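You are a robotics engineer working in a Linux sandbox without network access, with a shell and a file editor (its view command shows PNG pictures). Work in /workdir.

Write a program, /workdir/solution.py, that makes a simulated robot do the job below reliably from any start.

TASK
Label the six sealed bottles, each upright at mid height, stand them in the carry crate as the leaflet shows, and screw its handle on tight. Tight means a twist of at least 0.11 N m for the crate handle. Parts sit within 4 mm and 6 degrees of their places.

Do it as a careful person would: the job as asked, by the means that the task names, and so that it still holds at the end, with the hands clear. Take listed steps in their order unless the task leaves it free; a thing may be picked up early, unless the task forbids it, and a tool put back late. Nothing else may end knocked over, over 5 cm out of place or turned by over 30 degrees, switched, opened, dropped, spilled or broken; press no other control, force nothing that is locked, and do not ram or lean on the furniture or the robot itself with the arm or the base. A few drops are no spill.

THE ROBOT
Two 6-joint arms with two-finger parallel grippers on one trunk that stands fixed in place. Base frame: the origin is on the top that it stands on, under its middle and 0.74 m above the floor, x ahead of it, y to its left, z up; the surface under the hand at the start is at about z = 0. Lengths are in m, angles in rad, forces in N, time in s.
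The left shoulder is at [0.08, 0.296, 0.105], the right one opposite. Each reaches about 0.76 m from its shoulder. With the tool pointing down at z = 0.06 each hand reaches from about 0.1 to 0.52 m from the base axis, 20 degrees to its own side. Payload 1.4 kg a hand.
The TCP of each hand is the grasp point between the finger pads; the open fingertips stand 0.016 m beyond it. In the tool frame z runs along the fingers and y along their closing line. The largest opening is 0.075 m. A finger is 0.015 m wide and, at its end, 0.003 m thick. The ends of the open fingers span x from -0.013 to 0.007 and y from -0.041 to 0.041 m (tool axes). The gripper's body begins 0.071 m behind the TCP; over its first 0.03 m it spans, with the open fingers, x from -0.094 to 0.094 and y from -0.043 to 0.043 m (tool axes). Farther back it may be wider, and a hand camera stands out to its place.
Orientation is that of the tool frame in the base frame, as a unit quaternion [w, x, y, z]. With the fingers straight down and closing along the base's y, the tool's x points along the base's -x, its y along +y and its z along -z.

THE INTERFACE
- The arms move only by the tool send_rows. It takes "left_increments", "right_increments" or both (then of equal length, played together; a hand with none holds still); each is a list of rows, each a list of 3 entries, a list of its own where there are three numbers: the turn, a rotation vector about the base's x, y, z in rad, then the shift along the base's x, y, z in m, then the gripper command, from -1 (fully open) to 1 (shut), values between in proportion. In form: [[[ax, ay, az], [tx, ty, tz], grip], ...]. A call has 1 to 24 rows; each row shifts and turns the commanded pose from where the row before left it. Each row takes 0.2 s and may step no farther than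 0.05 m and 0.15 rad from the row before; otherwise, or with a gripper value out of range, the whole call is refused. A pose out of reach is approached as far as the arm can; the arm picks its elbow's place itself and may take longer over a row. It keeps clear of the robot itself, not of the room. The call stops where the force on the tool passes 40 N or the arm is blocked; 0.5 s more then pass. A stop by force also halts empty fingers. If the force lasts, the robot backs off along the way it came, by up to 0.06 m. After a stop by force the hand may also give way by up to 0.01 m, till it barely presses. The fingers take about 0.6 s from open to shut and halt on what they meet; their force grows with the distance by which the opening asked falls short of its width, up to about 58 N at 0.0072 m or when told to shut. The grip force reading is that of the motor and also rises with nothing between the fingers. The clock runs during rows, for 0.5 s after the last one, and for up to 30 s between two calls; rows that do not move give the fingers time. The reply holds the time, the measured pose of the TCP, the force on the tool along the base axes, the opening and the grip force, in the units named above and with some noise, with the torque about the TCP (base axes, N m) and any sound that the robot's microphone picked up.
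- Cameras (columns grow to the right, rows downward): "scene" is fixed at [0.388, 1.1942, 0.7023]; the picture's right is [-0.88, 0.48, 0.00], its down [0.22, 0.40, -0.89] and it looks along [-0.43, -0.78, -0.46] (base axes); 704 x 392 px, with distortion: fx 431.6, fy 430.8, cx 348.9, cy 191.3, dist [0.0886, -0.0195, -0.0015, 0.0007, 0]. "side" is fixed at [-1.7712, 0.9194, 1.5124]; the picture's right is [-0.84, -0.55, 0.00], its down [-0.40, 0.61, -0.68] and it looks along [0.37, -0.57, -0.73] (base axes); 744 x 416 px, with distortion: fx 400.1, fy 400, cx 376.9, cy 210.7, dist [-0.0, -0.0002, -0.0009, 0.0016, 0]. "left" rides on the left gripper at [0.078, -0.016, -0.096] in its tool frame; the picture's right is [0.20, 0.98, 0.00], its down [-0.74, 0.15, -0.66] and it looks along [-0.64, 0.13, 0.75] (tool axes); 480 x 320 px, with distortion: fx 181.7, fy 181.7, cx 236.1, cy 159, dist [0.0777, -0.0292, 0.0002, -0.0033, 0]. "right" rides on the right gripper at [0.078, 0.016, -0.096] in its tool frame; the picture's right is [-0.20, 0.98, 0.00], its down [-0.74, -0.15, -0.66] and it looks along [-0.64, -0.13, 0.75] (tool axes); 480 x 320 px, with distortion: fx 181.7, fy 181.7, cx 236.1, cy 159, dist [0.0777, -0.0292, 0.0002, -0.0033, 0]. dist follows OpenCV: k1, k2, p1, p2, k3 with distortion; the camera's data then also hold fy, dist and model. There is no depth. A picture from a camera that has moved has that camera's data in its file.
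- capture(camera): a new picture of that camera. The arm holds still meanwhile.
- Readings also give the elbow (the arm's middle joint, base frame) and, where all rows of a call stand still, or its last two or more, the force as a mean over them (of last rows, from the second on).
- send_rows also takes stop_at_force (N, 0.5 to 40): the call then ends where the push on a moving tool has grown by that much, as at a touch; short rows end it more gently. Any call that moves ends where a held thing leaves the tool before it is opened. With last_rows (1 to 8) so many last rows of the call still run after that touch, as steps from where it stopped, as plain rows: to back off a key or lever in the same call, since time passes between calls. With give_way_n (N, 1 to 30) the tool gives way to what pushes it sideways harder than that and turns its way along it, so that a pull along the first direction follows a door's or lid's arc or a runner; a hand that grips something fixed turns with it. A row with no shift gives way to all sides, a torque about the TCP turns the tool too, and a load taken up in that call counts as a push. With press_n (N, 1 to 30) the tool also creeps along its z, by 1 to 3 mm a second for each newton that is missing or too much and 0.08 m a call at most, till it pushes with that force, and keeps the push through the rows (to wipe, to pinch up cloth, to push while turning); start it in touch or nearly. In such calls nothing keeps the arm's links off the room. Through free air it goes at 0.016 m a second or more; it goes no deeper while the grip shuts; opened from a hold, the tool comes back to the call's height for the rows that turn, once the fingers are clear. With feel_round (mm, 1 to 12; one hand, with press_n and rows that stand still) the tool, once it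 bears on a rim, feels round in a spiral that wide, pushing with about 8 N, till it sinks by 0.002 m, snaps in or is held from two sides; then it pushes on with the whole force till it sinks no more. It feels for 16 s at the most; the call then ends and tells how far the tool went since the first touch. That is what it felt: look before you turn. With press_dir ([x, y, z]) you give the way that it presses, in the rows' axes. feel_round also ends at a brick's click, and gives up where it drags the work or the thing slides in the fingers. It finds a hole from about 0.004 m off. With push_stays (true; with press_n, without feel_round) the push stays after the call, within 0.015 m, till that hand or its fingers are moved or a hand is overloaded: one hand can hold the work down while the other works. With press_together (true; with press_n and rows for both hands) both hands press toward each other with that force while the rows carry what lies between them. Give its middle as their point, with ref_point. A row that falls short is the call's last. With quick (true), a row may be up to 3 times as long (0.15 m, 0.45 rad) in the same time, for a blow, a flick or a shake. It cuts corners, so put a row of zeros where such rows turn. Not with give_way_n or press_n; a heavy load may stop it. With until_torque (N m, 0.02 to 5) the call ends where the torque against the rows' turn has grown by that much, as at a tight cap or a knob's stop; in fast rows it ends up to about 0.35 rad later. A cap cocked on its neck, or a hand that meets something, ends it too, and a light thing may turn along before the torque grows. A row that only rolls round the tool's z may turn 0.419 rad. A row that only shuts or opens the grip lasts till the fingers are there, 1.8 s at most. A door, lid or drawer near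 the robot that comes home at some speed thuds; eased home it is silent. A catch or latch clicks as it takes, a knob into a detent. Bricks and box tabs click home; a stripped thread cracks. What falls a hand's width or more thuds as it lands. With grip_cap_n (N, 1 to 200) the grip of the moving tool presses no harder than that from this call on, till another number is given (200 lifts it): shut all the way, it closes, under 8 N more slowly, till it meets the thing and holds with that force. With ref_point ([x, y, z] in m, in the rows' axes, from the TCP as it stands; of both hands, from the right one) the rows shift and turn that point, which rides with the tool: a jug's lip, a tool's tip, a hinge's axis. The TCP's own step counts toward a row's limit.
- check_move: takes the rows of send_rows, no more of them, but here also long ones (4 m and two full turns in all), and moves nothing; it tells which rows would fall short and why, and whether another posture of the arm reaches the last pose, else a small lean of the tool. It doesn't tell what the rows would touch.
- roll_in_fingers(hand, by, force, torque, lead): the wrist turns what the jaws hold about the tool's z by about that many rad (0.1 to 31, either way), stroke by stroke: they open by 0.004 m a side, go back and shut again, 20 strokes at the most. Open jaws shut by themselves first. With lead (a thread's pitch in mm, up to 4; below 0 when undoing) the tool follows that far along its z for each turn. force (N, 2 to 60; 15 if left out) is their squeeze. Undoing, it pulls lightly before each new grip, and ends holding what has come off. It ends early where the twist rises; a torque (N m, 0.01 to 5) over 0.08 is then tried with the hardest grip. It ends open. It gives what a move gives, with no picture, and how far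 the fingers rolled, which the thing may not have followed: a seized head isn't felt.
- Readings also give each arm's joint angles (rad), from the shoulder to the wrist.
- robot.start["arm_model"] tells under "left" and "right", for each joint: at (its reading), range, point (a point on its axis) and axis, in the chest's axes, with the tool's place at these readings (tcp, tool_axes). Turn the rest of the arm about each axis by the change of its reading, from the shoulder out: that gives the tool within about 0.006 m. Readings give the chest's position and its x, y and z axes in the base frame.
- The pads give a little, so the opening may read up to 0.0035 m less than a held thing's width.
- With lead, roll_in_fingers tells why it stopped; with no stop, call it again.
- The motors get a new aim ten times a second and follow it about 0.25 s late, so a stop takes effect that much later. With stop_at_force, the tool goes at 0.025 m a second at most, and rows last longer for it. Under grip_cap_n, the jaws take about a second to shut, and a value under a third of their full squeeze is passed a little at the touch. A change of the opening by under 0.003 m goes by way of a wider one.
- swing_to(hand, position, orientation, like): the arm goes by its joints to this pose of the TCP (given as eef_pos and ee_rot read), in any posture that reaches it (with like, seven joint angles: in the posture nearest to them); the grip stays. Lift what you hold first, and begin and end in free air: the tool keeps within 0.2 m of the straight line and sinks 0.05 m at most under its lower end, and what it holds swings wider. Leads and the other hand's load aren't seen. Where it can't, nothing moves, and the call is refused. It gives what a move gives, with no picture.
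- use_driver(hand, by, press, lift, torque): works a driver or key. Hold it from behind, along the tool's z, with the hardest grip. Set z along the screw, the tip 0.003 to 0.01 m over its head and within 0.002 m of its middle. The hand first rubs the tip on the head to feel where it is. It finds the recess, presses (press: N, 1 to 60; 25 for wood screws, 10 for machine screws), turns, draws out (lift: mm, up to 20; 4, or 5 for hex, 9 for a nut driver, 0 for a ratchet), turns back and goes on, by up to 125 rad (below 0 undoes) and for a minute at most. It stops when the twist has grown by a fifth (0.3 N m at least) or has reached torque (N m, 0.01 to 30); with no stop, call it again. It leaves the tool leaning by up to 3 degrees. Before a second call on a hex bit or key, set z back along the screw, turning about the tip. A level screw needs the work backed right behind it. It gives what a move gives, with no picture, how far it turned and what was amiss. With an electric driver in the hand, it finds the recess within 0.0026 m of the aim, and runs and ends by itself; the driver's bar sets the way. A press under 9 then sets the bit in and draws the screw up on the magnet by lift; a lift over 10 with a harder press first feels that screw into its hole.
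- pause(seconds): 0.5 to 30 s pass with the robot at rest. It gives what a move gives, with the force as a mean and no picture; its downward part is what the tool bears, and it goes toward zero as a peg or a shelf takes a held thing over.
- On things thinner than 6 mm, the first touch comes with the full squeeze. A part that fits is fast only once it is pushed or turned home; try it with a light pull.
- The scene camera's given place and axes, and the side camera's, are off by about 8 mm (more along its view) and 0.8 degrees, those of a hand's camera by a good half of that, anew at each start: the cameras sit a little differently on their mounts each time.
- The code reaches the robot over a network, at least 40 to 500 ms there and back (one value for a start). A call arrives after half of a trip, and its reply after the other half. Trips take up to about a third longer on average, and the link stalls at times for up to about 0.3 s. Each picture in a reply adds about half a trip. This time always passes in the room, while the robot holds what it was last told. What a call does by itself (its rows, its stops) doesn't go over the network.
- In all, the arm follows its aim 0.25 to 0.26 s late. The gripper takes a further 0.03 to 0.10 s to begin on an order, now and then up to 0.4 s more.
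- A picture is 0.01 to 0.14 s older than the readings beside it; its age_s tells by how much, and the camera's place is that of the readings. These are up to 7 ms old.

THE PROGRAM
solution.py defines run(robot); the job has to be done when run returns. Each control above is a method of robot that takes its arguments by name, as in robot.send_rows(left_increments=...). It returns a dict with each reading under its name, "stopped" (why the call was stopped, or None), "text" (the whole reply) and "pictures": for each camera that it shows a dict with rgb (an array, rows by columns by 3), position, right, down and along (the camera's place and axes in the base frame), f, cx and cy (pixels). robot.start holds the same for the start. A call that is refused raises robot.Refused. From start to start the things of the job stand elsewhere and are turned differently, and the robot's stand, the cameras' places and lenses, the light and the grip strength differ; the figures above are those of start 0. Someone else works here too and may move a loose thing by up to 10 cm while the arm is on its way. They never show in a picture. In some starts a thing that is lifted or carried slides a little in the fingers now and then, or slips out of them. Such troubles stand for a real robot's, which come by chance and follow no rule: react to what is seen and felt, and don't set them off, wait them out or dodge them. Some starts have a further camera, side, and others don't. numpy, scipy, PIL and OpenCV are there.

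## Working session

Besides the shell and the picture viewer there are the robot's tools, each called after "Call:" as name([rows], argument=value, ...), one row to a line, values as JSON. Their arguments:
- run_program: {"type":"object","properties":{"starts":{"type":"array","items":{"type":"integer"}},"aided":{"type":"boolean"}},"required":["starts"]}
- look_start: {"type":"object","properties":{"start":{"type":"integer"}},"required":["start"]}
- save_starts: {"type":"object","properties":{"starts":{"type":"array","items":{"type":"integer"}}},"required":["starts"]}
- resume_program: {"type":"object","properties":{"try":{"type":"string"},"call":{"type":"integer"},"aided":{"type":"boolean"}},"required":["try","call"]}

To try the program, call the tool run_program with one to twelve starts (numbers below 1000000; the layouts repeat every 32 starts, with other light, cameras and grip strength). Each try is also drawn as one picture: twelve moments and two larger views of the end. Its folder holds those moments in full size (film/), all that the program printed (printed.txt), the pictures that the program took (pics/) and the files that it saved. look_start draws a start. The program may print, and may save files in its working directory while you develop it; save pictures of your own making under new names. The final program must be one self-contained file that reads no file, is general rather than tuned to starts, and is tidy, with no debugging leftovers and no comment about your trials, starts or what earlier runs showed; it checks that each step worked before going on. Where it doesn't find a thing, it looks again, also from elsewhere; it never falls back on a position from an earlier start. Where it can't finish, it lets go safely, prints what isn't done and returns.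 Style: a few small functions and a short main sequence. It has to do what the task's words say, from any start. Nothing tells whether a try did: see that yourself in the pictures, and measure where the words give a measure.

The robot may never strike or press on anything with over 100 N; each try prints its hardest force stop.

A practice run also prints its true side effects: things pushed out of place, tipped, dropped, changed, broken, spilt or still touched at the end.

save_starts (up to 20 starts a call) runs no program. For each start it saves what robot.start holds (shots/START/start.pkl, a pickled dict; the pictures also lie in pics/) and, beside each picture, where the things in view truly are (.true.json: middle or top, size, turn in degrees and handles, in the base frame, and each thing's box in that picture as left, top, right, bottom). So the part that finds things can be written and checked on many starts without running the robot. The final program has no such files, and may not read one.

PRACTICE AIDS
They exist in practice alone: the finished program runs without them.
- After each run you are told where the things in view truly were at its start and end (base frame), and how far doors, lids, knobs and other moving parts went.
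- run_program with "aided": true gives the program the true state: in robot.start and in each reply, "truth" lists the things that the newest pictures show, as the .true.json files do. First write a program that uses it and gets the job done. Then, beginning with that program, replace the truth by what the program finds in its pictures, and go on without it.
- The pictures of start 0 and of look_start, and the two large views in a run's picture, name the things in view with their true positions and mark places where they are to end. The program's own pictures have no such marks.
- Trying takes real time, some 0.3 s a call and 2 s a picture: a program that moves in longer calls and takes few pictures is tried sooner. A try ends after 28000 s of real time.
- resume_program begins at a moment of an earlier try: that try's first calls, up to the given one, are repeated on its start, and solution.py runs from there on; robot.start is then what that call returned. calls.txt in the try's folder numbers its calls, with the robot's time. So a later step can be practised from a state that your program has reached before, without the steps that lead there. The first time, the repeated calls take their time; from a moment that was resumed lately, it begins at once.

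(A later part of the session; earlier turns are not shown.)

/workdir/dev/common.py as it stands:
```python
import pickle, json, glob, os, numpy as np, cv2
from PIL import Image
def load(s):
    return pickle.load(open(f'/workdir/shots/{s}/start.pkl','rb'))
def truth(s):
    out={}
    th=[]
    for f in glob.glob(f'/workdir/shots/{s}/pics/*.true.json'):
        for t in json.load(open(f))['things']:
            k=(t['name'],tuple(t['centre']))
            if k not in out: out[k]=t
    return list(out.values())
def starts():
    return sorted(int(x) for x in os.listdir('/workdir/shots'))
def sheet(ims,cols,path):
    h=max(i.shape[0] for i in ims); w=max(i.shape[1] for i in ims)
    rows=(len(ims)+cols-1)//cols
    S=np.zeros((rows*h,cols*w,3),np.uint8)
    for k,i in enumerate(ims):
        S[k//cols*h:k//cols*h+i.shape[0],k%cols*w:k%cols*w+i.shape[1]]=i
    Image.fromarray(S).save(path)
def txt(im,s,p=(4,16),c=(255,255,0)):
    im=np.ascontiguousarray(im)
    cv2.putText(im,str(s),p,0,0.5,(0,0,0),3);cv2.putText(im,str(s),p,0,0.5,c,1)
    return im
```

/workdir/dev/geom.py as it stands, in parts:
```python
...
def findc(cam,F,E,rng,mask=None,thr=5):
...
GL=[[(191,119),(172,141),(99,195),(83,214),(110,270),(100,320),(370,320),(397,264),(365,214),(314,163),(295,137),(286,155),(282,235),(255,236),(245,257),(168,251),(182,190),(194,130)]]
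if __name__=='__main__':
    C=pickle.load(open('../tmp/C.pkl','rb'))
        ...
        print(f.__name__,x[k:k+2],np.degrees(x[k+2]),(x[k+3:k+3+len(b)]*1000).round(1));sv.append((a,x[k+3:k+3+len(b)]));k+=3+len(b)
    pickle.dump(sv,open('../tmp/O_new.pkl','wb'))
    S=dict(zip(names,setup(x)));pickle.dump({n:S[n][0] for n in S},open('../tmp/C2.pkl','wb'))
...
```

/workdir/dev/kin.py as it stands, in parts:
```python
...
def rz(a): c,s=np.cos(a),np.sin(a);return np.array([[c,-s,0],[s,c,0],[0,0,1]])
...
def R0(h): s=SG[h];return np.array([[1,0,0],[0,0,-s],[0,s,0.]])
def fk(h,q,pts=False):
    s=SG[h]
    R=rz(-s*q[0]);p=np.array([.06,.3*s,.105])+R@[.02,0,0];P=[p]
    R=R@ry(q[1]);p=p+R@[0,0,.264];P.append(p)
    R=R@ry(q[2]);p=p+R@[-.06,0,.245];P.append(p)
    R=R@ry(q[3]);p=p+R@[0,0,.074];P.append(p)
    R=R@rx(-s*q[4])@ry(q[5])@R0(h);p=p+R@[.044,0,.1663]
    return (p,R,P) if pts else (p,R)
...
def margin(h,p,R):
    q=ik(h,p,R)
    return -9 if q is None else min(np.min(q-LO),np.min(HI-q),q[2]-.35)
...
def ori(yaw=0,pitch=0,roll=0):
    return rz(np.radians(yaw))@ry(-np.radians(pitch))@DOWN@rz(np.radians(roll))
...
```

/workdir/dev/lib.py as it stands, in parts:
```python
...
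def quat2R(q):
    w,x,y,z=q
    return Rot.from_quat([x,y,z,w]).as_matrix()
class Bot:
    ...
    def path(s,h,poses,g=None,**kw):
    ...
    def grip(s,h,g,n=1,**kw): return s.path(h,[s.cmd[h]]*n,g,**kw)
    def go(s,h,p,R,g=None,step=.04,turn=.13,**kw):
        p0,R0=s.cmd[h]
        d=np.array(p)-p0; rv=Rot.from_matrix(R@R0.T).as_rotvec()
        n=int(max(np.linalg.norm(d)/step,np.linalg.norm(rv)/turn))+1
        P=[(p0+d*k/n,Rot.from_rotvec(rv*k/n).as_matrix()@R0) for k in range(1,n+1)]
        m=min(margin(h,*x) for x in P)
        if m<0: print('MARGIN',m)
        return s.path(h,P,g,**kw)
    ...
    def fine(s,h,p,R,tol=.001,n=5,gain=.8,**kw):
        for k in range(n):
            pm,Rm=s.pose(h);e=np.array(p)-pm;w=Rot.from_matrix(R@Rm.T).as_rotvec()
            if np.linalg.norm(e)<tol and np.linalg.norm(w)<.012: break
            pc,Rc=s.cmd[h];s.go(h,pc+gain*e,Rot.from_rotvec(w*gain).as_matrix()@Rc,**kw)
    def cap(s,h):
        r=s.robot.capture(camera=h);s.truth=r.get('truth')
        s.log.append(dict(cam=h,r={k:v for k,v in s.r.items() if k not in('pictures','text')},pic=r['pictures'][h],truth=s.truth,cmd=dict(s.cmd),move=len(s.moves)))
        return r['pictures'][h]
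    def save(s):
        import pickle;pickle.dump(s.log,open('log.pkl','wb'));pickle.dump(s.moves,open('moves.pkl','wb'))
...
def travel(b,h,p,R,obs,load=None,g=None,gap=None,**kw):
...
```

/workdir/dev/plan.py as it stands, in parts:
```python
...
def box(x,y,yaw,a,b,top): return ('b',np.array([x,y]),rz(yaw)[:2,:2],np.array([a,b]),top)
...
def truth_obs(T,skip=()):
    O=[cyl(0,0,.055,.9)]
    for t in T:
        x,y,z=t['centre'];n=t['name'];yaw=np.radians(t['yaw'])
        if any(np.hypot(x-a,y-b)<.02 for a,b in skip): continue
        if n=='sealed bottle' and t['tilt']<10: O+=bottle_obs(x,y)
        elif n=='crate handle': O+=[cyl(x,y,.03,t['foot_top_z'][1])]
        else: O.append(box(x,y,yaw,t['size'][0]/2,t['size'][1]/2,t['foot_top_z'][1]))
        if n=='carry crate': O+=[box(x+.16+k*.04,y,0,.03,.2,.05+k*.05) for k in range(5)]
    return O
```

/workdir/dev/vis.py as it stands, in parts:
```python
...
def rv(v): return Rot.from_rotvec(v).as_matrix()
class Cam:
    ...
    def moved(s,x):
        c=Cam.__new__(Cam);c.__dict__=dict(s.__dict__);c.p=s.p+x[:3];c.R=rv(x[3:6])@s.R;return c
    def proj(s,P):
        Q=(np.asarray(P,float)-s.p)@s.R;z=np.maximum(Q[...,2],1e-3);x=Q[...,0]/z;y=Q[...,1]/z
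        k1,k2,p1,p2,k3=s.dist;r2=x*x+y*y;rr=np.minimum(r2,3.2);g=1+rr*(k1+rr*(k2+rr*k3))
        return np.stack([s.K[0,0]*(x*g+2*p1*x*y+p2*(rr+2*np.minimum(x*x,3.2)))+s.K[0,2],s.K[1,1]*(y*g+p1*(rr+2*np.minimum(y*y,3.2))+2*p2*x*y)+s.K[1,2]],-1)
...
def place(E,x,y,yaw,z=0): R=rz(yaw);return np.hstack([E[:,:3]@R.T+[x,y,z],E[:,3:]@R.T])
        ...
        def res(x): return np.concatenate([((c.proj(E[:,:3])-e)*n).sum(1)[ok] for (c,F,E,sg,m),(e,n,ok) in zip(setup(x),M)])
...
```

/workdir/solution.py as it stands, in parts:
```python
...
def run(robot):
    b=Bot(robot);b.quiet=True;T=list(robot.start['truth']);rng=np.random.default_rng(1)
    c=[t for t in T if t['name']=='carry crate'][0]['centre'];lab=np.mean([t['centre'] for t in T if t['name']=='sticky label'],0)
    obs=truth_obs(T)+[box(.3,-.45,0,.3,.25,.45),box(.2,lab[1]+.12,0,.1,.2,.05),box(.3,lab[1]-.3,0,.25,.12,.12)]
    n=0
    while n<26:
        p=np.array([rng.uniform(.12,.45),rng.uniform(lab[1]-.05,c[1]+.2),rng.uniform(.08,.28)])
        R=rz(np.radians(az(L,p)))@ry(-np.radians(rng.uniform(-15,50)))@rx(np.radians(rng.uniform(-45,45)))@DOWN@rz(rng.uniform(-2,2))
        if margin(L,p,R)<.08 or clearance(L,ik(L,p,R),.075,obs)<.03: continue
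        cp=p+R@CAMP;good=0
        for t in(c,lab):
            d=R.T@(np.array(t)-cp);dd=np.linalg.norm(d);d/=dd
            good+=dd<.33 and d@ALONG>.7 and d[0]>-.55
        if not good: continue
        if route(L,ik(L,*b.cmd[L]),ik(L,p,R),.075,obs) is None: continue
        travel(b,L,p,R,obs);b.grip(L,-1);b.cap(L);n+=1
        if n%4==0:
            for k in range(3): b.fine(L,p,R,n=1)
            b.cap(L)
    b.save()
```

View /workdir/tmp/v.png

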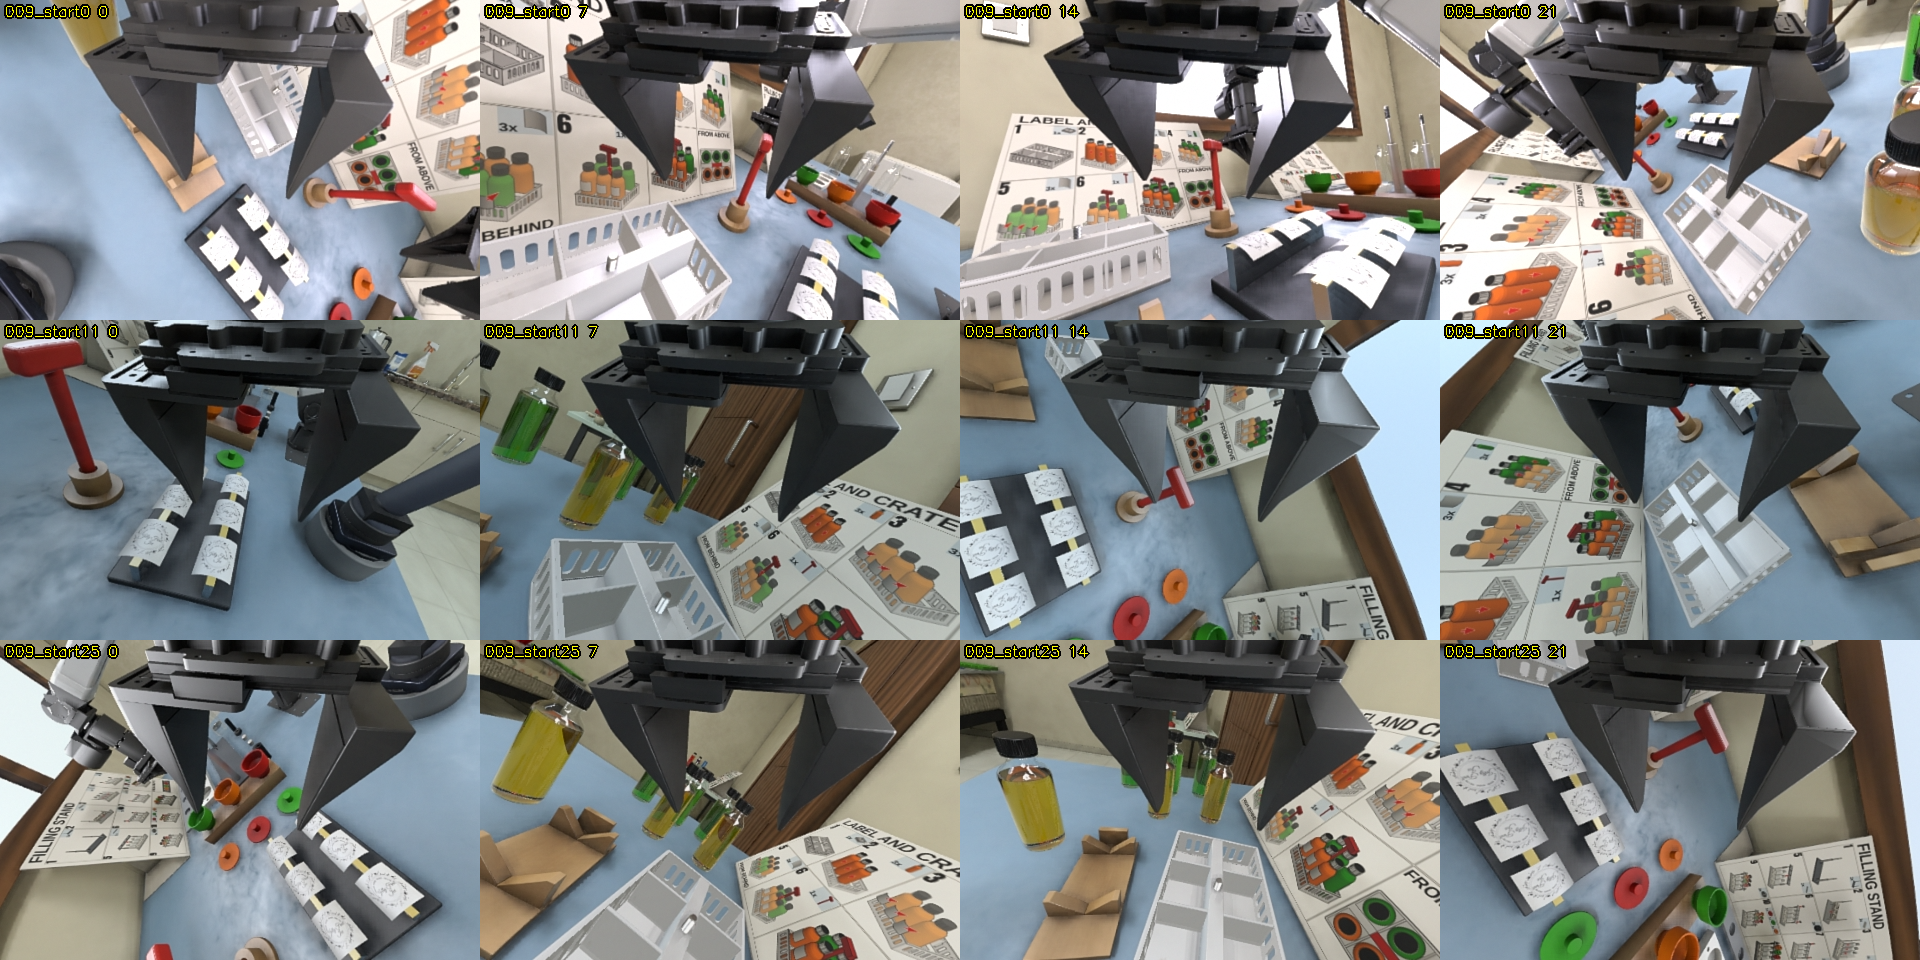

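```bash
cd /workdir/dev; cat > fit009.py <<'E'
from geom import *
import sys
from lib import quat2R
OP=[b for a,b in pickle.load(open('../tmp/O_new.pkl','rb'))]
def grip_mask(L):
    m=np.median([l['pic']['rgb'].max(2) for l in L],0)
    s=np.std([cv2.GaussianBlur(l['pic']['rgb'].astype(np.float32),(0,0),1)[...,2] for l in L],0)
    k=(m<95).astype(np.uint8);k=cv2.morphologyEx(k,cv2.MORPH_CLOSE,np.ones((9,9)))
    return cv2.dilate(k,np.ones((7,7)))>0
def solve(res,x,x0,sig,scale,its=6):
    r=res(x);J=np.array([(res(x+np.eye(len(x))[i]*1e-5)-r)/1e-5 for i in range(len(x))]).T;d=0*x
    for it in range(its):
        rr=r+J@d;w=1/(1+(rr/scale)**2);H=(J.T*w)@J+np.diag(1/sig**2);d=-np.linalg.solve(H,(J.T*w)@r+(x-x0)/sig**2)
    return x+d,rr,H
if __name__=='__main__':
  for run in sys.argv[1:]:
    L=pickle.load(open(f'/workdir/runs/{run}/log.pkl','rb'));T=truth(int(run.split('start')[1]))
    cr=[t for t in T if t['name']=='carry crate'][0];lb=[t for t in T if t['name']=='sticky label'];hd=[t for t in T if t['name']=='crate handle'][0]
    assert len(lb)==6
    poses=np.array([[*cr['centre'][:2],np.radians(cr['yaw'])],[*np.mean([t['centre'][:2] for t in lb],0),np.radians(lb[0]['yaw'])],[*hd['centre'][:2],np.radians(hd['yaw'])]])
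    fs=[(crate,OP[0]),(rack,OP[1]),(handle,OP[3])]
    mask=grip_mask(L);C=[]
    for l in L:
        c=Cam(l['pic']);c.F=cv2.GaussianBlur(c.rgb.astype(np.float32),(0,0),.6);c.Rt=quat2R(l['r']['left_ee_rot']);c.E=[]
        for (f,p),q in zip(fs,poses):
            E,v=f(p,rz(-q[2])@(c.p-[q[0],q[1],0]));c.E.append(E[v])
        C.append(c)
    def cam(c,x): return c.moved(np.r_[c.Rt@x[:3],c.Rt@x[3:6]])
    def edges(c,P): return np.vstack([place(E,*q) for E,q in zip(c.E,P)])
    for c in C: c.W=edges(c,poses)
    best=None
    for init in [(0,0,0,0,0,0),(0,0,0,0,.05,0),(0,0,0,0,-.05,0)]:
        x=np.array(init,float)
        for rng in(14,12,10,8,6,5,4,4,3):
            M=[findc(cam(c,x),c.F,c.W,rng,mask,8) for c in C]
            x,rr,H=solve(lambda x:np.concatenate([((cam(c,x).proj(c.W[ok,:3])-e[ok])*n[ok]).sum(1) for c,(e,n,ok) in zip(C,M)]),x,0*x,np.array([.01]*3+[.05]*3),rng*.3)
        sc=(abs(rr)<1).sum();print(run,sc,len(rr),x[:3]*1000,np.degrees(x[3:]))
        if best is None or sc>best[0]: best=(sc,x)
    x0=best[1];out=[]
    sig=np.array([.003]*3+[.015]*3)
    for c,l in zip(C,L):
        bb=None
        for init in [0]+[s*.015*np.eye(6)[k] for k in(3,4,5) for s in(1,-1)]:
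            x=x0+init
            for rng in(6,4,3,2,1.5):
                e,n,ok=findc(cam(c,x),c.F,c.W,rng,mask,6)
                x,rr,H=solve(lambda x:((cam(c,x).proj(c.W[ok,:3])-e[ok])*n[ok]).sum(1),x,x0,sig*3,max(.4,rng*.2))
            sc=(abs(rr)<.5).sum()
            if bb is None or sc>bb[0]: bb=(sc,x,rr,H)
        sc,x,rr,H=bb;c2=cam(c,x);sd=np.sqrt(np.diag(np.linalg.inv(H)))
        q=np.delete(l['r']['left_joint angles'],2)
        print(q.round(2),sc,len(rr),(x[:3]*1000).round(1),np.degrees(x[3:]).round(2),(sd[:3]*1000).max().round(1))
        out.append(dict(q=q,p=c2.p,R=c2.R,H=H,x=x,n=sc,p0=c.p,R0=c.R,Rt=c.Rt,pt=np.array(l['r']['left_eef_pos']),move=l['move']))
    pickle.dump(out,open(f'../tmp/{run}_fit.pkl','wb'))
E
time python3 fit009.py 009_start0 009_start11 009_start25
```

```text
Traceback (most recent call last):
  File "/workdir/dev/fit009.py", line 19, in <module>
    assert len(lb)==6
           ^^^^^^^^^^
AssertionError

real	0m0.868s
user	0m0.946s
sys	0m0.115s
```

```bash
cd /workdir/dev; python3 - <<'E'
import re
s=open('fit009.py').read()
s=s.replace("T=truth(int(run.split('start')[1]))","T=list({(t['name'],tuple(t['centre'])):t for l in L for t in l['truth']}.values())")
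open('fit009.py','w').write(s)
E
time python3 fit009.py 009_start0 009_start11 009_start25
```

```text
009_start0 4286 8538 [ 3.0569 -2.6403 -3.7952] [-1.4619 -0.9171  0.4495]
009_start0 4130 8188 [-0.2975 -7.3974 -3.9236] [-2.5218  1.1483  0.9227]
009_start0 4439 8630 [-1.6818 -0.9087 -2.3142] [-0.9486 -0.8409  0.1796]
[ 0.77 -0.3   2.2   0.64  1.05  1.58] 439 515 [-6.2 -1.8  5.4] [-1.51 -2.18  0.03] 0.8
[ 0.98 -0.06  1.61  1.28  1.43 -0.32] 538 596 [-1.7 -3.9 -1.6] [-1.54  1.95  0.46] 0.7
[ 1.25  0.34  1.19  1.27  1.53 -0.16] 183 246 [-5.4 -3.2  5.9] [-1.81  0.38  0.72] 1.2
[ 0.95 -0.33  2.09  0.94  1.49  1.66] 275 359 [-5.6 -0.3  5.3] [-1.34 -1.56  1.05] 0.9
[ 0.96 -0.35  2.11  0.95  1.48  1.67] 264 326 [-6.2 -1.3  5.9] [-1.29 -1.81  0.83] 1.0
[ 1.18 -0.16  1.83  1.01  1.38 -0.71] 125 206 [ 5.7 -5.3 14. ] [-2.83 -1.83  0.38] 1.2
[ 0.73 -0.11  1.97  1.03  1.05  1.16] 418 495 [-3.6 -2.7  3.6] [-2.1  -1.4   0.16] 0.7
[ 0.66  0.2   1.52  0.93  1.19 -0.16] 314 381 [-0.2 -5.2 -0.8] [-1.63  1.65  0.62] 0.6
[ 0.86 -0.12  1.99  0.6   2.25  1.29] 121 139 [0.1 4.6 2.7] [-0.49 -1.14  1.48] 0.9
[ 0.87 -0.13  2.01  0.59  2.26  1.29] 125 143 [-0.4  4.   3.3] [-0.69 -1.04  1.32] 0.8
[0.97 0.67 0.71 1.4  1.55 1.09] 333 402 [-3.4 -1.4  5.6] [-2.23 -1.13  0.92] 0.8
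[ 1.29 -0.16  1.77  1.34  1.75 -0.99] 139 211 [-8.   0.4  3.4] [-1.2  -0.44 -1.58] 1.6
[ 1.21 -0.04  1.74  0.7   2.14  0.97] 261 315 [ 4.  -0.6  1.5] [-1.87 -0.56  2.28] 0.9
[ 1.35 -0.07  2.13  0.38  2.21  0.36] 147 262 [-5.7 -5.2 -4.7] [-1.81  1.6  -0.1 ] 0.8
[ 1.35 -0.08  2.14  0.37  2.22  0.36] 150 235 [-6.4 -5.2 -5.2] [-1.68  0.99 -1.07] 0.7
[0.28 0.61 0.71 1.38 0.84 0.8 ] 171 203 [-4.2 -1.9 -2.8] [-1.46 -0.42  0.17] 2.0
[0.72 0.27 1.34 1.29 1.86 1.09] 169 197 [-0.6  0.3  3.9] [-1.05 -1.16  0.86] 1.2
[ 1.3  -0.3   2.04  0.76  1.88  0.46] 429 557 [ 1.3 -2.9  1.9] [-2.45  0.66  1.29] 0.8
[ 1.19  0.06  1.73  1.15  1.9  -0.88] 183 301 [-8.8 -5.7 -4.1] [-1.05  2.    0.39] 1.3
[ 1.19  0.07  1.71  1.16  1.91 -0.89] 207 336 [-9.1 -4.8 -3.8] [-0.85  1.93  0.56] 1.3
[1.   0.32 1.36 0.95 2.15 1.13] 198 240 [3.6 0.5 2.4] [-1.2  -1.21  2.01] 0.7
[ 0.51 -0.08  1.69  1.01  1.35 -1.91] 173 274 [ -0.9 -11.7 -25.8] [-3.81  0.62  0.87] 1.6
[0.6  0.15 1.61 0.87 1.72 1.13] 136 156 [-6.   4.4 -1.2] [ 0.05 -0.01 -0.05] 1.0
[0.68 0.6  1.17 1.36 0.89 1.52] 326 414 [-7.1 -7.2  4.7] [-1.27 -2.21 -0.05] 0.8
[0.68 0.61 1.18 1.36 0.87 1.54] 347 395 [-6.9 -7.2  4.8] [-1.18 -2.3  -0.17] 0.8
[ 0.85 -0.22  2.17  0.34  1.48 -1.92] 148 210 [ 2.5 -2.7 -6. ] [-0.32 -0.45 -1.  ] 1.1
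[ 1.21 -0.03  2.04  0.33  1.92  0.22] 103 189 [-2.3 -7.3 -3.2] [-2.33  0.87 -0.66] 0.7
[ 1.23 -0.03  1.91  0.83  2.21  0.86] 166 231 [-0.6  2.3 -2.1] [-0.53 -0.75 -0.04] 1.0
[0.75 0.12 1.58 0.86 1.7  1.07] 207 235 [0.7 2.8 1.3] [-1.   -0.86  1.29] 0.8
[0.74 0.12 1.58 0.86 1.68 1.07] 201 220 [0.5 2.9 1.1] [-1.  -0.8  1.3] 0.8
[1.15 0.17 1.6  1.3  2.12 1.38] 254 349 [ 0.6 -0.7  4.7] [-1.2 -1.9  1.4] 0.8
[1.18 0.46 1.26 1.42 1.84 1.12] 386 450 [-3.6 -4.5  4.8] [-2.1  -1.18  0.83] 0.4
009_start11 4106 8040 [-0.6784 14.832  -8.9532] [0.1716 0.643  5.2154]
009_start11 2972 6259 [ 5.7777  0.2606 -5.9353] [-1.0578 -0.4072  1.6967]
009_start11 3840 7933 [-3.3463 11.4247 -9.6546] [-0.1139  0.9033  4.7254]
[ 0.97 -0.09  1.86  1.33  1.27 -0.45] 305 345 [-5.3 12.3 -1.8] [-0.08  0.45  4.61] 0.6
[ 0.95 -0.32  1.81  1.2   1.7   1.8 ] 470 545 [-1.  16.5 -2.9] [-1.14  0.45  5.65] 1.1
[ 0.97 -0.32  1.86  1.24  1.55 -0.14] 367 431 [-2.9 11.2 -2.8] [0.07 0.36 4.95] 0.7
[ 0.61 -0.77  2.14  1.31  1.38 -0.72] 351 435 [-5.4 10.4 -1.9] [ 0.36 -0.08  5.11] 0.9
[ 0.61 -0.77  2.15  1.31  1.37 -0.74] 339 417 [-5.4  8.6 -3.2] [-0.13  0.12  5.16] 1.0
[-0.5  -0.79  2.41  0.76  1.1   0.47] 186 204 [-0.6 14.6 -6.9] [0.88 1.19 5.22] 1.0
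[ 0.1  -0.2   1.92  0.92  1.17 -0.21] 151 186 [-1.8 10.  -6.5] [-0.03  0.47  4.62] 1.0
[ 0.37 -0.42  2.2   0.75  2.3   1.36] 148 157 [-2.  20.6 -7.1] [0.44 1.37 5.68] 0.9
[ 0.29 -0.74  2.43  1.13  1.03  0.94] 321 388 [-1.7 14.2 -4.3] [0.16 0.67 4.83] 0.8
[ 0.28 -0.74  2.44  1.14  1.02  0.91] 306 369 [-1.6 13.8 -4.6] [0.15 0.66 4.85] 0.8
[-0.04  0.08  1.63  1.14  1.55 -1.37] 233 318 [  0.   13.8 -13. ] [-0.4  -0.54  5.13] 0.8
[ 0.65 -0.24  1.92  0.9   0.86  0.92] 346 396 [-3.6 17.5 -5.1] [0.14 0.29 5.06] 1.0
[ 1.18 -0.67  2.46  0.84  2.37  0.65] 268 374 [-0.3 13.7 -6.7] [-0.12  1.15  5.92] 0.5
[ 0.65 -0.36  1.88  0.83  1.4   1.63] 337 390 [ 0.5 17.6 -2.2] [-1.12  0.01  5.75] 1.1
[ 0.64 -0.36  1.88  0.81  1.39  1.64] 340 401 [ 0.3 17.6 -1.8] [-1.17 -0.    5.74] 1.1
[-0.24  0.26  1.23  1.28  0.81  0.73] 150 163 [ -0.4   5.6 -14.5] [0.28 1.35 4.92] 3.2
[ 0.3  -0.59  2.22  1.26  2.06  1.13] 189 214 [ 0.3 17.3 -8.4] [0.43 1.33 5.78] 0.8
[ 0.16 -0.08  1.71  1.26  1.88  1.11] 194 214 [ 0.9 16.4 -6.6] [0.15 0.86 5.92] 1.2
[ 1.   -0.08  2.15  1.42  2.05 -0.96] 153 185 [ -6.4  20.  -13.1] [1.97 1.62 6.13] 0.9
[ 1.   -0.08  2.16  1.43  2.06 -0.97] 155 185 [ -4.3  20.9 -13.5] [2.15 1.15 6.46] 0.9
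[ 0.69 -0.33  2.07  1.3   1.95 -0.72] 274 366 [-4.7 12.9 -6.7] [1.24 0.2  5.55] 0.9
[ 0.27 -0.6   2.28  0.94  1.82 -1.61] 222 295 [-3.2 12.2 -4.1] [ 0.64 -1.06  5.35] 1.2
[ 0.42 -0.13  1.88  1.45  1.56 -0.55] 358 420 [-6.3 11.6 -3.9] [ 0.36 -0.01  5.03] 0.6
[ 0.89 -0.65  2.11  1.38  1.33 -0.97] 359 410 [-6.8 11.3 -1.8] [0.11 0.43 4.82] 0.8
[ 0.91 -0.66  2.12  1.37  1.33 -0.97] 367 410 [-7.1 11.9 -1.6] [0.36 0.31 5.18] 0.8
[ 0.67 -0.13  1.84  0.94  2.2   1.19] 203 255 [ -0.5  20.4 -12.8] [1.43 1.35 6.05] 0.7
[-0.08 -0.24  1.83  1.04  1.35 -1.9 ] 210 274 [ -1.7  21.  -12.5] [ 0.18 -0.39  6.11] 1.1
[ 0.08 -0.14  1.89  0.87  1.71  1.12] 202 232 [ 2.3 16.3 -5.8] [-0.4   0.23  6.09] 0.7
[-0.42  0.12  1.84  0.81  0.93  1.2 ] 158 194 [ 5.1 16.6 -8.1] [0.1  0.06 6.93] 1.5
[-0.42  0.13  1.83  0.8   0.92  1.21] 139 187 [-4.3  6.1 -9.8] [-1.53  1.96  4.01] 1.9
[ 0.85 -0.52  2.22  1.14  2.27  1.11] 232 282 [-1.2 16.4 -8.1] [-0.07  1.44  5.85] 1.1
[ 0.25 -0.29  1.96  0.91  1.68  1.06] 263 290 [ 1.9 16.9 -6.4] [-0.13  0.72  6.05] 0.9
009_start25 5113 9986 [ 4.7056  2.2006 -4.5032] [ 1.4365  0.4201 -2.0204]
009_start25 5071 9995 [ 4.7512  2.1288 -4.4573] [ 1.4305  0.4062 -2.0292]
009_start25 4331 7906 [-4.9393  4.9316 -6.4431] [ 1.4493  1.8327 -0.9076]
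[ 1.   -0.4   2.02  0.97  1.96 -1.35] 273 315 [ 0.5 -4.9 -2.7] [ 0.34 -0.02 -1.73] 1.5
[0.61 0.2  1.48 1.26 1.86 0.27] 368 445 [ 7.5 -0.4 -1.9] [ 1.28  0.16 -1.71] 0.5
[ 0.73 -0.55  1.9   1.28  1.69  1.76] 593 674 [ 1.8  2.5 -4.6] [ 0.28  0.96 -1.94] 1.1
[ 0.71 -0.52  1.98  1.34  1.55 -0.15] 436 507 [ 7.  -2.9 -2.9] [ 0.93 -0.11 -1.87] 0.9
[ 0.7  -0.52  1.99  1.35  1.54 -0.16] 431 521 [ 6.5 -3.1 -2.7] [ 0.91 -0.03 -1.91] 0.9
[-0.78 -0.74  2.4   0.71  1.14  0.51] 155 182 [ 5.5  2.1 -6.9] [ 1.5   0.78 -1.88] 1.4
[-0.17 -0.23  1.94  0.95  1.17 -0.23] 280 336 [ 7.3  2.  -3.6] [ 1.11 -0.28 -1.81] 0.6
[ 0.1  -0.42  2.2   0.75  2.3   1.37] 112 141 [ 0.1  0.4 -4.4] [ 0.07  2.   -2.38] 1.5
[-0.25  0.15  1.54  1.14  1.57 -1.38] 314 435 [ 6.7 -3.3 -0.6] [ 0.16 -0.94 -1.96] 0.7
[-0.25  0.17  1.53  1.16  1.56 -1.38] 317 430 [ 6.9 -3.8  0.2] [ 0.1  -1.06 -1.93] 0.7
[ 0.41 -0.18  1.78  1.19  1.51  1.  ] 422 492 [ 3.2  2.5 -3.7] [ 0.79  0.7  -2.01] 0.8
[-0.44  0.27  1.22  1.29  0.81  0.72] 237 273 [ 5.5  0.2 -6.3] [ 0.85  0.51 -1.11] 1.7
[ 0.96 -0.7   2.29  0.74  1.9  -0.13] 234 281 [ 6.2 -3.2 -3.3] [ 0.65  0.37 -1.63] 0.9
[-0.1  -0.07  1.7   1.24  1.87  1.09] 165 189 [ 1.5  2.8 -4.7] [ 1.35  1.74 -1.72] 1.5
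[-0.11 -0.06  1.68  1.26  1.87  1.1 ] 162 189 [ 0.4  2.4 -5.1] [ 1.26  2.   -1.73] 1.5
[-0.41 -0.29  1.91  0.89  0.92  0.08] 264 294 [ 5.6  2.7 -5.9] [ 1.56  0.17 -1.66] 0.8
[ 0.22 -0.25  2.09  0.9   0.96 -0.54] 265 316 [ 7.  -2.5 -2.5] [ 0.37 -0.53 -1.99] 0.5
[ 0.12 -0.67  2.01  1.25  0.82 -0.74] 198 247 [ 4.1 -3.8 -2. ] [ 0.36 -0.08 -1.63] 1.2
[ 1.42 -0.67  1.99  1.28  2.04  0.06] 269 315 [ 7.2 -4.1 -5.4] [ 0.78  0.09 -1.82] 1.1
[ 1.42 -0.67  1.98  1.28  2.04  0.06] 271 312 [ 6.9 -4.5 -4.9] [ 0.79  0.14 -1.86] 1.1
[ 0.61 -0.11  2.18  1.44  2.05 -0.92] 287 327 [ 0.9 -4.5 -0.3] [ 0.66 -0.16 -2.29] 0.7
[ 0.17 -0.15  2.06  0.64  0.84  1.04] 318 386 [ 4.6  1.6 -5.4] [ 0.71  0.63 -1.71] 0.7
[ 0.3  -0.33  2.06  1.27  1.94 -0.7 ] 307 405 [ 8.  -2.8  2.7] [ 1.03 -0.92 -2.12] 0.8
[-0.05 -0.54  2.26  0.89  1.79 -1.64] 336 404 [ 3.8 -4.  -1.3] [ 0.22 -0.7  -1.88] 0.9
[-0.07 -0.54  2.26  0.87  1.78 -1.65] 334 401 [ 3.8 -4.  -1.3] [ 0.28 -0.77 -1.95] 0.9
[ 0.79  0.11  1.79  0.82  1.77 -1.13] 153 179 [ 3.5 -5.6 -0.7] [ 0.45 -0.16 -2.01] 1.1
[ 0.47 -0.22  1.92  0.97  2.19  1.22] 252 307 [ 5.   3.6 -5.6] [ 1.09  1.4  -1.72] 0.9
[-0.19 -0.2   1.58  1.07  1.19  0.37] 222 270 [ 4.5  5.8 -8.2] [ 2.05  0.56 -1.75] 1.0
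[-0.3  -0.19  1.76  1.06  1.33 -1.91] 307 393 [ 4.7 -5.3 -2.6] [-0.63 -0.64 -1.78] 0.8
[-0.31 -0.19  1.79  1.04  1.33 -1.92] 305 389 [ 4.9 -6.5 -2.2] [-0.72 -0.6  -1.79] 0.8
[ 0.75 -0.49  2.32  0.69  2.08  0.09] 386 520 [ 7.6 -1.4 -2.8] [ 0.98  0.25 -1.92] 0.3
[-0.13 -0.14  1.9   0.85  1.73  1.12] 176 194 [ 1.5  0.3 -4.2] [ 0.45  1.65 -1.68] 1.3
real	1m1.394s
user	1m0.717s
sys	0m0.679s
```

```bash
cd /workdir/dev; cat > errfit.py <<'E'
from vis import *
from plan import frames
from scipy.optimize import least_squares
MP=np.array([.078,-.0162,-.0966]);MR=np.array([[.2025,.9793,0],[-.7385,.1527,-.6567],[-.6431,.1331,.7542]]).T
U,_,V=np.linalg.svd(MR);MR=U@V
def grav(q):
    def en(q):
        p,R,P=fk('left',q,True);return 9.81*(1.2*(P[0][2]+P[1][2])/2+.9*(P[1][2]+P[2][2])/2+.4*P[2][2]+.4*P[3][2]+.7*(p+R@[-.03,0,-.1])[2])
    return -np.array([(en(q+1e-5*e)-en(q))/1e-5 for e in np.eye(6)])
for run in ['009_start0','009_start11','009_start25']:
    D=pickle.load(open(f'../tmp/{run}_fit.pkl','rb'));mv=pickle.load(open(f'../runs/{run}/moves.pkl','rb'))
    for d in D:
        h,qc,qm,_=mv[d['move']-1];d['lag']=qc-qm;d['g']=grav(d['q'])
        d['L']=np.linalg.cholesky(np.linalg.inv(np.linalg.inv(d['H'])*.25+np.diag([.0004]*3+[.001]*3)**2)).T
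    print(run)
    if run.endswith('t0'):
        for d in D[:12]: print((d['lag']*1000).round(0),d['g'].round(2),(d['Rt'].T@(d['p0']-d['pt'])*1000).round(1),((fk('left',d['q'])[0]-d['pt'])*1000).round(1))
    for name,use in [('off+mount',[1,1,0,0,0]),('+sag',[1,1,1,0,0]),('+sag+lag',[1,1,1,1,0]),('+base',[1,1,1,1,1])]:
        sig=np.concatenate([[.04*use[0]]*6,[.005]*3+[.012]*3,[.02*use[2]]*6,[.01*use[3]]*6,[.003*use[4]]*3+[.005*use[4]]*3])+1e-7
        def err(x,d):
            q=d['q']+x[:6]+x[12:18]*d['g']+x[18:24]*np.tanh(d['lag']/.003);p,R=fk('left',q);B=rv(x[27:30]);p=B@(p-[.06,.3,0])+[.06,.3,0]+x[24:27];R=B@R
            cp=p+R@(MP+x[6:9]);cR=R@rv(x[9:12])@MR
            return np.r_[d['Rt'].T@(cp-d['p']),d['Rt'].T@Rot.from_matrix(cR@d['R'].T).as_rotvec()]
        s=least_squares(lambda z:np.concatenate([d['L']@err(z*sig,d) for d in D]+[z]),np.zeros(30),loss='soft_l1',max_nfev=25);x=s.x*sig
        E=np.array([err(x,d) for d in D]);print(name,'cost %.0f'%s.cost,'mad mm',(np.median(abs(E[:,:3]),0)*1480).round(1),'deg',np.degrees(np.median(abs(E[:,3:]),0)*1.48).round(2))
        print('   off',np.degrees(x[:6]).round(2),'mount',(x[6:9]*1000).round(1),np.degrees(x[9:12]).round(2),'sag',np.degrees(x[12:18]).round(2),'lag',np.degrees(x[18:24]).round(2),'base',(x[24:27]*1000).round(1),np.degrees(x[27:]).round(2))
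E
time python3 errfit.py
```

```text
009_start0
[  3. -20.  16. -11. -12.   8.] [-0.    3.19  5.45  0.64  0.26 -0.05] [ 77.4 -17.3 -96.9] [-0.2 -0.2  0.5]
[  5.   7. -12.  12.  12.  -7.] [-0.    4.53  4.96  0.29  0.03 -0.  ] [ 77.8 -15.5 -96.7] [-0.4 -0.1  0.1]
[  2.  21. -18.   2.  10.   1.] [-0.    7.56  4.96  0.32  0.    0.  ] [ 77.7 -15.1 -97.1] [-0.4 -0.1  0.6]
[  4. -14.  14.   8.  -7.  14.] [-0.    2.82  5.36  0.54  0.12 -0.04] [ 77.5 -17.2 -96.5] [ 0.3  0.  -0.3]
[  1. -11.   1.  14. -14.   4.] [-0.    2.71  5.35  0.53  0.12 -0.04] [ 77.2 -17.  -96.9] [ 0.3  0.1 -0.1]
[ 5.  7. -7.  7. -3. -6.] [-0.    4.07  5.27  0.49  0.02  0.02] [ 78.3 -15.1 -97. ] [-0.1  0.1 -0.1]
[ -4.   5.   7.   7. -12.   6.] [-0.    4.21  5.08  0.26  0.29 -0.04] [ 77.5 -16.9 -96.9] [ 0.1 -0.2  0.4]
[ -1.  17. -24.  -2.  13.  -9.] [-0.    6.82  5.3   0.5   0.14 -0.02] [ 77.5 -15.6 -97.2] [-0.2  0.5 -0.1]
[  4. -14.   9. -10.   6.   9.] [-0.    4.64  5.53  0.72 -0.17 -0.04] [ 77.6 -16.9 -95.6] [ 0.3  0.1 -0. ]
[ 5. -8. -4.  1. 10.  9.] [-0.    4.54  5.55  0.74 -0.17 -0.05] [ 77.4 -17.3 -96. ] [-0.1 -0.4  0.3]
[  3.  25. -32.  25. -13.  -5.] [-0.    9.6   4.79  0.41  0.09 -0.03] [ 77.  -16.4 -96.8] [ 0.1  0.2 -0.2]
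[ 4. -8.  8. -7.  9. -8.] [-0.    3.66  4.91  0.19 -0.16  0.02] [ 79.  -15.2 -96.7] [0.1 0.2 0.4]
off+mount cost 934 mad mm [3.2 3.6 3.4] deg [0.56 0.69 0.54]
   off [ 0.1   0.74  0.3  -0.2   1.12 -0.32] mount [-3.8 -3.3 -4. ] [-0.66 -0.29  0.16] sag [ 0. -0. -0.  0.  0.  0.] lag [-0.  0. -0. -0. -0. -0.] base [ 0. -0.  0.] [ 0. -0.  0.]
+sag cost 899 mad mm [3.2 3.5 3.1] deg [0.57 0.59 0.4 ]
   off [ 0.1   1.1   0.37 -0.05  1.18 -0.23] mount [-3.3 -2.9 -3.6] [-0.58 -0.31  0.14] sag [-0.   -0.04 -0.07  0.06  0.85  9.52] lag [-0.  0. -0. -0. -0.  0.] base [ 0. -0.  0.] [ 0. -0.  0.]
+sag+lag cost 860 mad mm [2.3 4.1 3.1] deg [0.49 0.51 0.64]
   off [ 0.12  1.06 -0.36  0.14  1.13 -0.29] mount [-2.5 -2.8 -2.9] [-0.65 -0.35  0.14] sag [-0.   -0.05  0.05  0.01  1.05  9.34] lag [-0.21  0.11 -0.02 -0.04 -0.1   0.07] base [ 0. -0.  0.] [ 0. -0. -0.]
+base cost 836 mad mm [2.4 3.5 3. ] deg [0.51 0.53 0.47]
   off [ 0.12  0.9  -0.39 -0.01  0.58 -0.11] mount [-3.3 -2.3 -2.7] [-0.64 -0.29  0.11] sag [ 0.   -0.01  0.13  0.11  1.43  7.79] lag [-0.16  0.12 -0.03  0.02 -0.1   0.05] base [ 3.5 -0.1  0.2] [ 0.11 -0.79 -0.  ]
009_start11
off+mount cost 658 mad mm [2.3 1.7 2.9] deg [0.61 0.5  0.45]
   off [-0.06  0.2   0.    0.22 -0.84 -5.26] mount [-2.2  3.5 -4.5] [-0.17  0.2   0.08] sag [-0. -0.  0.  0. -0. -0.] lag [-0. -0.  0. -0.  0. -0.] base [ 0. -0.  0.] [ 0. -0. -0.]
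+sag cost 606 mad mm [2.5 2.3 3.3] deg [0.68 0.63 0.41]
   off [-0.05  0.66 -4.19  0.56 -0.8  -5.25] mount [-2.   3.3 -4.3] [-0.13  0.15  0.09] sag [-0.   -0.15  0.78 -0.55 -0.16  2.5 ] lag [-0. -0. -0. -0.  0. -0.] base [-0. -0.  0.] [ 0. -0. -0.]
+sag+lag cost 586 mad mm [2.2 2.8 3.2] deg [0.58 0.52 0.28]
   off [-0.07  0.71 -3.65  0.44 -0.71 -5.25] mount [-2.   3.1 -4.6] [-0.13  0.2   0.09] sag [ 0.   -0.16  0.69 -0.56  0.22  1.4 ] lag [-0.12 -0.11 -0.04 -0.08  0.11 -0.14] base [-0. -0.  0.] [ 0. -0. -0.]
+base cost 505 mad mm [1.5 1.7 2.5] deg [0.58 0.41 0.26]
   off [-0.46  0.43 -4.21  0.82 -1.13 -5.37] mount [-2.7  3.6 -4.6] [-0.04  0.29  0.09] sag [-0.   -0.06  0.81 -0.43  0.82 -0.18] lag [-0.09 -0.04 -0.03 -0.03  0.09 -0.16] base [ 2.6 -1.4 -1.6] [ 0.25 -0.78  0.01]
009_start25
off+mount cost 280 mad mm [1.8 1.5 1.2] deg [0.33 0.39 0.11]
   off [-0.56 -0.37  0.7  -0.47 -1.2   1.22] mount [ 4.7  2.  -4.3] [ 0.11  0.23 -0.2 ] sag [-0.  0.  0.  0. -0. -0.] lag [-0.  0.  0.  0.  0. -0.] base [-0.  0. -0.] [-0. -0. -0.]
+sag cost 267 mad mm [1.6 1.6 1. ] deg [0.27 0.33 0.11]
   off [-0.58 -0.58  0.7  -0.54 -1.23  1.2 ] mount [ 4.6  1.9 -3.4] [ 0.1   0.29 -0.19] sag [ 0.    0.04 -0.03  0.55  0.37 -0.27] lag [-0.  0.  0.  0.  0. -0.] base [-0.  0. -0.] [-0. -0.  0.]
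+sag+lag cost 250 mad mm [1.5 1.7 0.9] deg [0.28 0.29 0.09]
   off [-0.61 -0.6   0.73 -0.63 -1.19  1.18] mount [ 4.7  1.8 -3.2] [ 0.14  0.29 -0.19] sag [ 0.    0.04 -0.04  0.67  0.49 -0.45] lag [-0.11  0.06  0.06  0.07  0.01 -0.08] base [-0.  0. -0.] [-0. -0. -0.]
+base cost 174 mad mm [1.1 1.  1.4] deg [0.22 0.23 0.17]
   off [-0.29  0.1  -1.77  0.13 -1.11  1.42] mount [ 3.9  2.2 -2.9] [ 0.21  0.45 -0.22] sag [-0.    0.02  0.31  0.02  0.66  0.13] lag [-0.16 -0.02  0.03  0.04  0.01 -0.05] base [-0.1  1.9 -3. ] [-0.18 -0.56  0.  ]
real	1m22.414s
user	1m18.923s
sys	0m0.210s
```

```bash
cd /workdir/dev; python3 kin.py | tail -13; python3 - <<'E'
from kin import *
# heading range (relative to radial) with horizontal closing axis
for z in(.15,.2,.31):
  print('z',z)
  for th in(20,30,40,45,50,60,70):
    o=[]
    for r in(.15,.2,.25,.3,.35,.4,.45,.5,.55,.6):
        ok=[f for f in range(-180,181,5) if margin('left',[.06+r,.3,z],ori(f,th))>.04]
        o.append('%4d..%-4d'%(min(ok),max(ok)) if ok else '    -     ')
    print(th,' '.join(o))
E
```

```text
max z for pitch (rows) vs radius from the arm base (cols)
    [0.1  0.15 0.2  0.25 0.3  0.35 0.4  0.45 0.5  0.55 0.6  0.65 0.7 ]
-30 0.00-0.10 0.00-0.09 0.00-0.07 0.00-0.04 0.00-0.00     -         -         -         -         -         -         -         -    
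-20 0.00-0.11 0.00-0.11 0.00-0.10 0.00-0.09 0.00-0.06 0.00-0.01     -         -         -         -         -         -         -    
-10 0.00-0.12 0.00-0.14 0.00-0.14 0.00-0.13 0.00-0.11 0.00-0.08 0.00-0.03     -         -         -         -         -         -    
  0 0.00-0.14 0.00-0.16 0.00-0.17 0.00-0.17 0.00-0.16 0.00-0.14 0.00-0.10 0.00-0.04     -         -         -         -         -    
 10 0.00-0.16 0.00-0.18 0.00-0.21 0.00-0.21 0.00-0.21 0.00-0.19 0.00-0.17 0.00-0.12 0.00-0.04     -         -         -         -    
 20 0.00-0.18 0.00-0.22 0.00-0.24 0.00-0.25 0.00-0.25 0.00-0.24 0.00-0.23 0.00-0.19 0.00-0.13 0.00-0.03     -         -         -    
 30 0.00-0.21 0.00-0.26 0.00-0.28 0.00-0.29 0.00-0.30 0.00-0.29 0.00-0.28 0.00-0.25 0.00-0.20 0.00-0.12 0.00-0.01     -         -    
 45 0.07-0.28 0.00-0.33 0.00-0.35 0.00-0.36 0.00-0.37 0.00-0.37 0.00-0.35 0.00-0.33 0.00-0.29 0.00-0.24 0.00-0.17 0.00-0.06     -    
 60     -     0.11-0.41 0.04-0.43 0.03-0.44 0.00-0.45 0.00-0.44 0.00-0.42 0.00-0.40 0.00-0.36 0.00-0.33 0.00-0.28 0.00-0.21 0.00-0.09
 75     -     0.21-0.49 0.14-0.49 0.10-0.49 0.07-0.49 0.00-0.49 0.00-0.49 0.00-0.47 0.00-0.45 0.00-0.41 0.00-0.36 0.00-0.31 0.00-0.23
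 90     -         -     0.23-0.49 0.15-0.49 0.14-0.49 0.09-0.49 0.08-0.49 0.06-0.49 0.03-0.49 0.00-0.48 0.00-0.45 0.00-0.40 0.00-0.33
z 0.15
20  -70..70    -85..85    -95..95    -95..95    -85..85    -75..75    -55..55       -          -          -     
30  -65..65    -80..80    -85..85    -85..85    -85..85    -75..75    -65..65    -50..50       -          -     
40  -55..55    -70..70    -80..80    -80..80    -80..80    -75..75    -70..70    -60..60    -40..40       -     
45  -50..50    -70..70    -75..75    -80..80    -80..80    -75..75    -70..70    -65..65    -50..50    -20..20  
50  -45..45    -65..65    -75..75    -75..75    -75..75    -75..75    -70..70    -65..65    -55..55    -35..35  
60  -30..30    -60..60    -70..70    -75..75    -75..75    -75..75    -75..75    -70..70    -60..60    -50..50  
70  -15..15    -50..50    -60..60    -65..65    -70..70    -70..70    -70..70    -70..70    -65..65    -55..55  
z 0.2
20  -30..30    -50..50    -60..60    -60..60    -55..55    -40..40       -          -          -          -     
30  -40..40    -55..55    -65..65    -65..65    -65..65    -60..60    -45..45     -5..5        -          -     
40  -40..40    -55..55    -65..65    -70..70    -70..70    -65..65    -60..60    -45..45    -10..10       -     
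45  -35..35    -55..55    -65..65    -70..70    -70..70    -65..65    -65..65    -55..55    -30..30       -     
50  -35..35    -55..55    -65..65    -65..65    -70..70    -70..70    -65..65    -60..60    -40..40    -10..10  
60  -25..25    -50..50    -60..60    -65..65    -70..70    -70..70    -65..65    -65..65    -55..55    -40..40  
70  -10..10    -45..45    -55..55    -65..65    -65..65    -70..70    -70..70    -65..65    -60..60    -50..50  
z 0.31
20     -          -          -          -          -          -          -          -          -          -     
30     -          -          -          -          -          -          -          -          -          -     
40     -       -15..15    -30..30    -35..35    -35..35    -25..25       -          -          -          -     
45  -10..10    -25..25    -35..35    -40..40    -40..40    -40..40    -25..25       -          -          -     
50  -15..15    -30..30    -40..40    -45..45    -45..45    -45..45    -40..40    -15..15       -          -     
60  -15..15    -35..35    -45..45    -50..50    -55..55    -55..55    -50..50    -40..40    -20..20       -     
70   -5..5     -35..35    -45..45    -55..55    -55..55    -60..60    -60..60    -55..55    -45..45    -25..25  
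```

```bash
cd /workdir
cat > solution.py <<'E'
import sys; sys.path.insert(0,'/workdir/dev')
from lib import *
L='left'
def tr(b,name,h=L):
    b.cap(h);o=[t for t in b.truth if t['name']==name]
    for t in o: print('   TRUTH',name,t['centre'],t['yaw'],t['tilt'],t['foot_top_z'])
    return o
def run(robot):
    b=Bot(robot);T=list(robot.start['truth']);obs=truth_obs(T)+[box(.3,-.5,0,.3,.15,.45)]
    b.go('right',[.25,-.40,.15],ori(-30,20))
    H=np.array([.394,-.15,.157]);R=ori(-59,55)
    travel(b,L,H-R[:,2]*.05,R,obs);b.fine(L,H-R[:,2]*.05,R);tr(b,'crate handle')
    b.go(L,b.cmd[L][0]+R[:,2]*.05,R);b.fine(L,H,R);tr(b,'crate handle')
    b.grip(L,1,2,grip_cap_n=40);tr(b,'crate handle')
    b.go(L,b.cmd[L][0]+[0,0,.045],b.cmd[L][1],step=.015);tr(b,'crate handle')
    R=ori(0,55);S=np.array([.377,.058,.157+.06])
    b.go(L,S+[0,0,.01],R,step=.02);b.fine(L,S+[0,0,.005],R);tr(b,'crate handle');b.cap('scene');b.cap('right')
    b.save()
E
```

```text
(no output)
```

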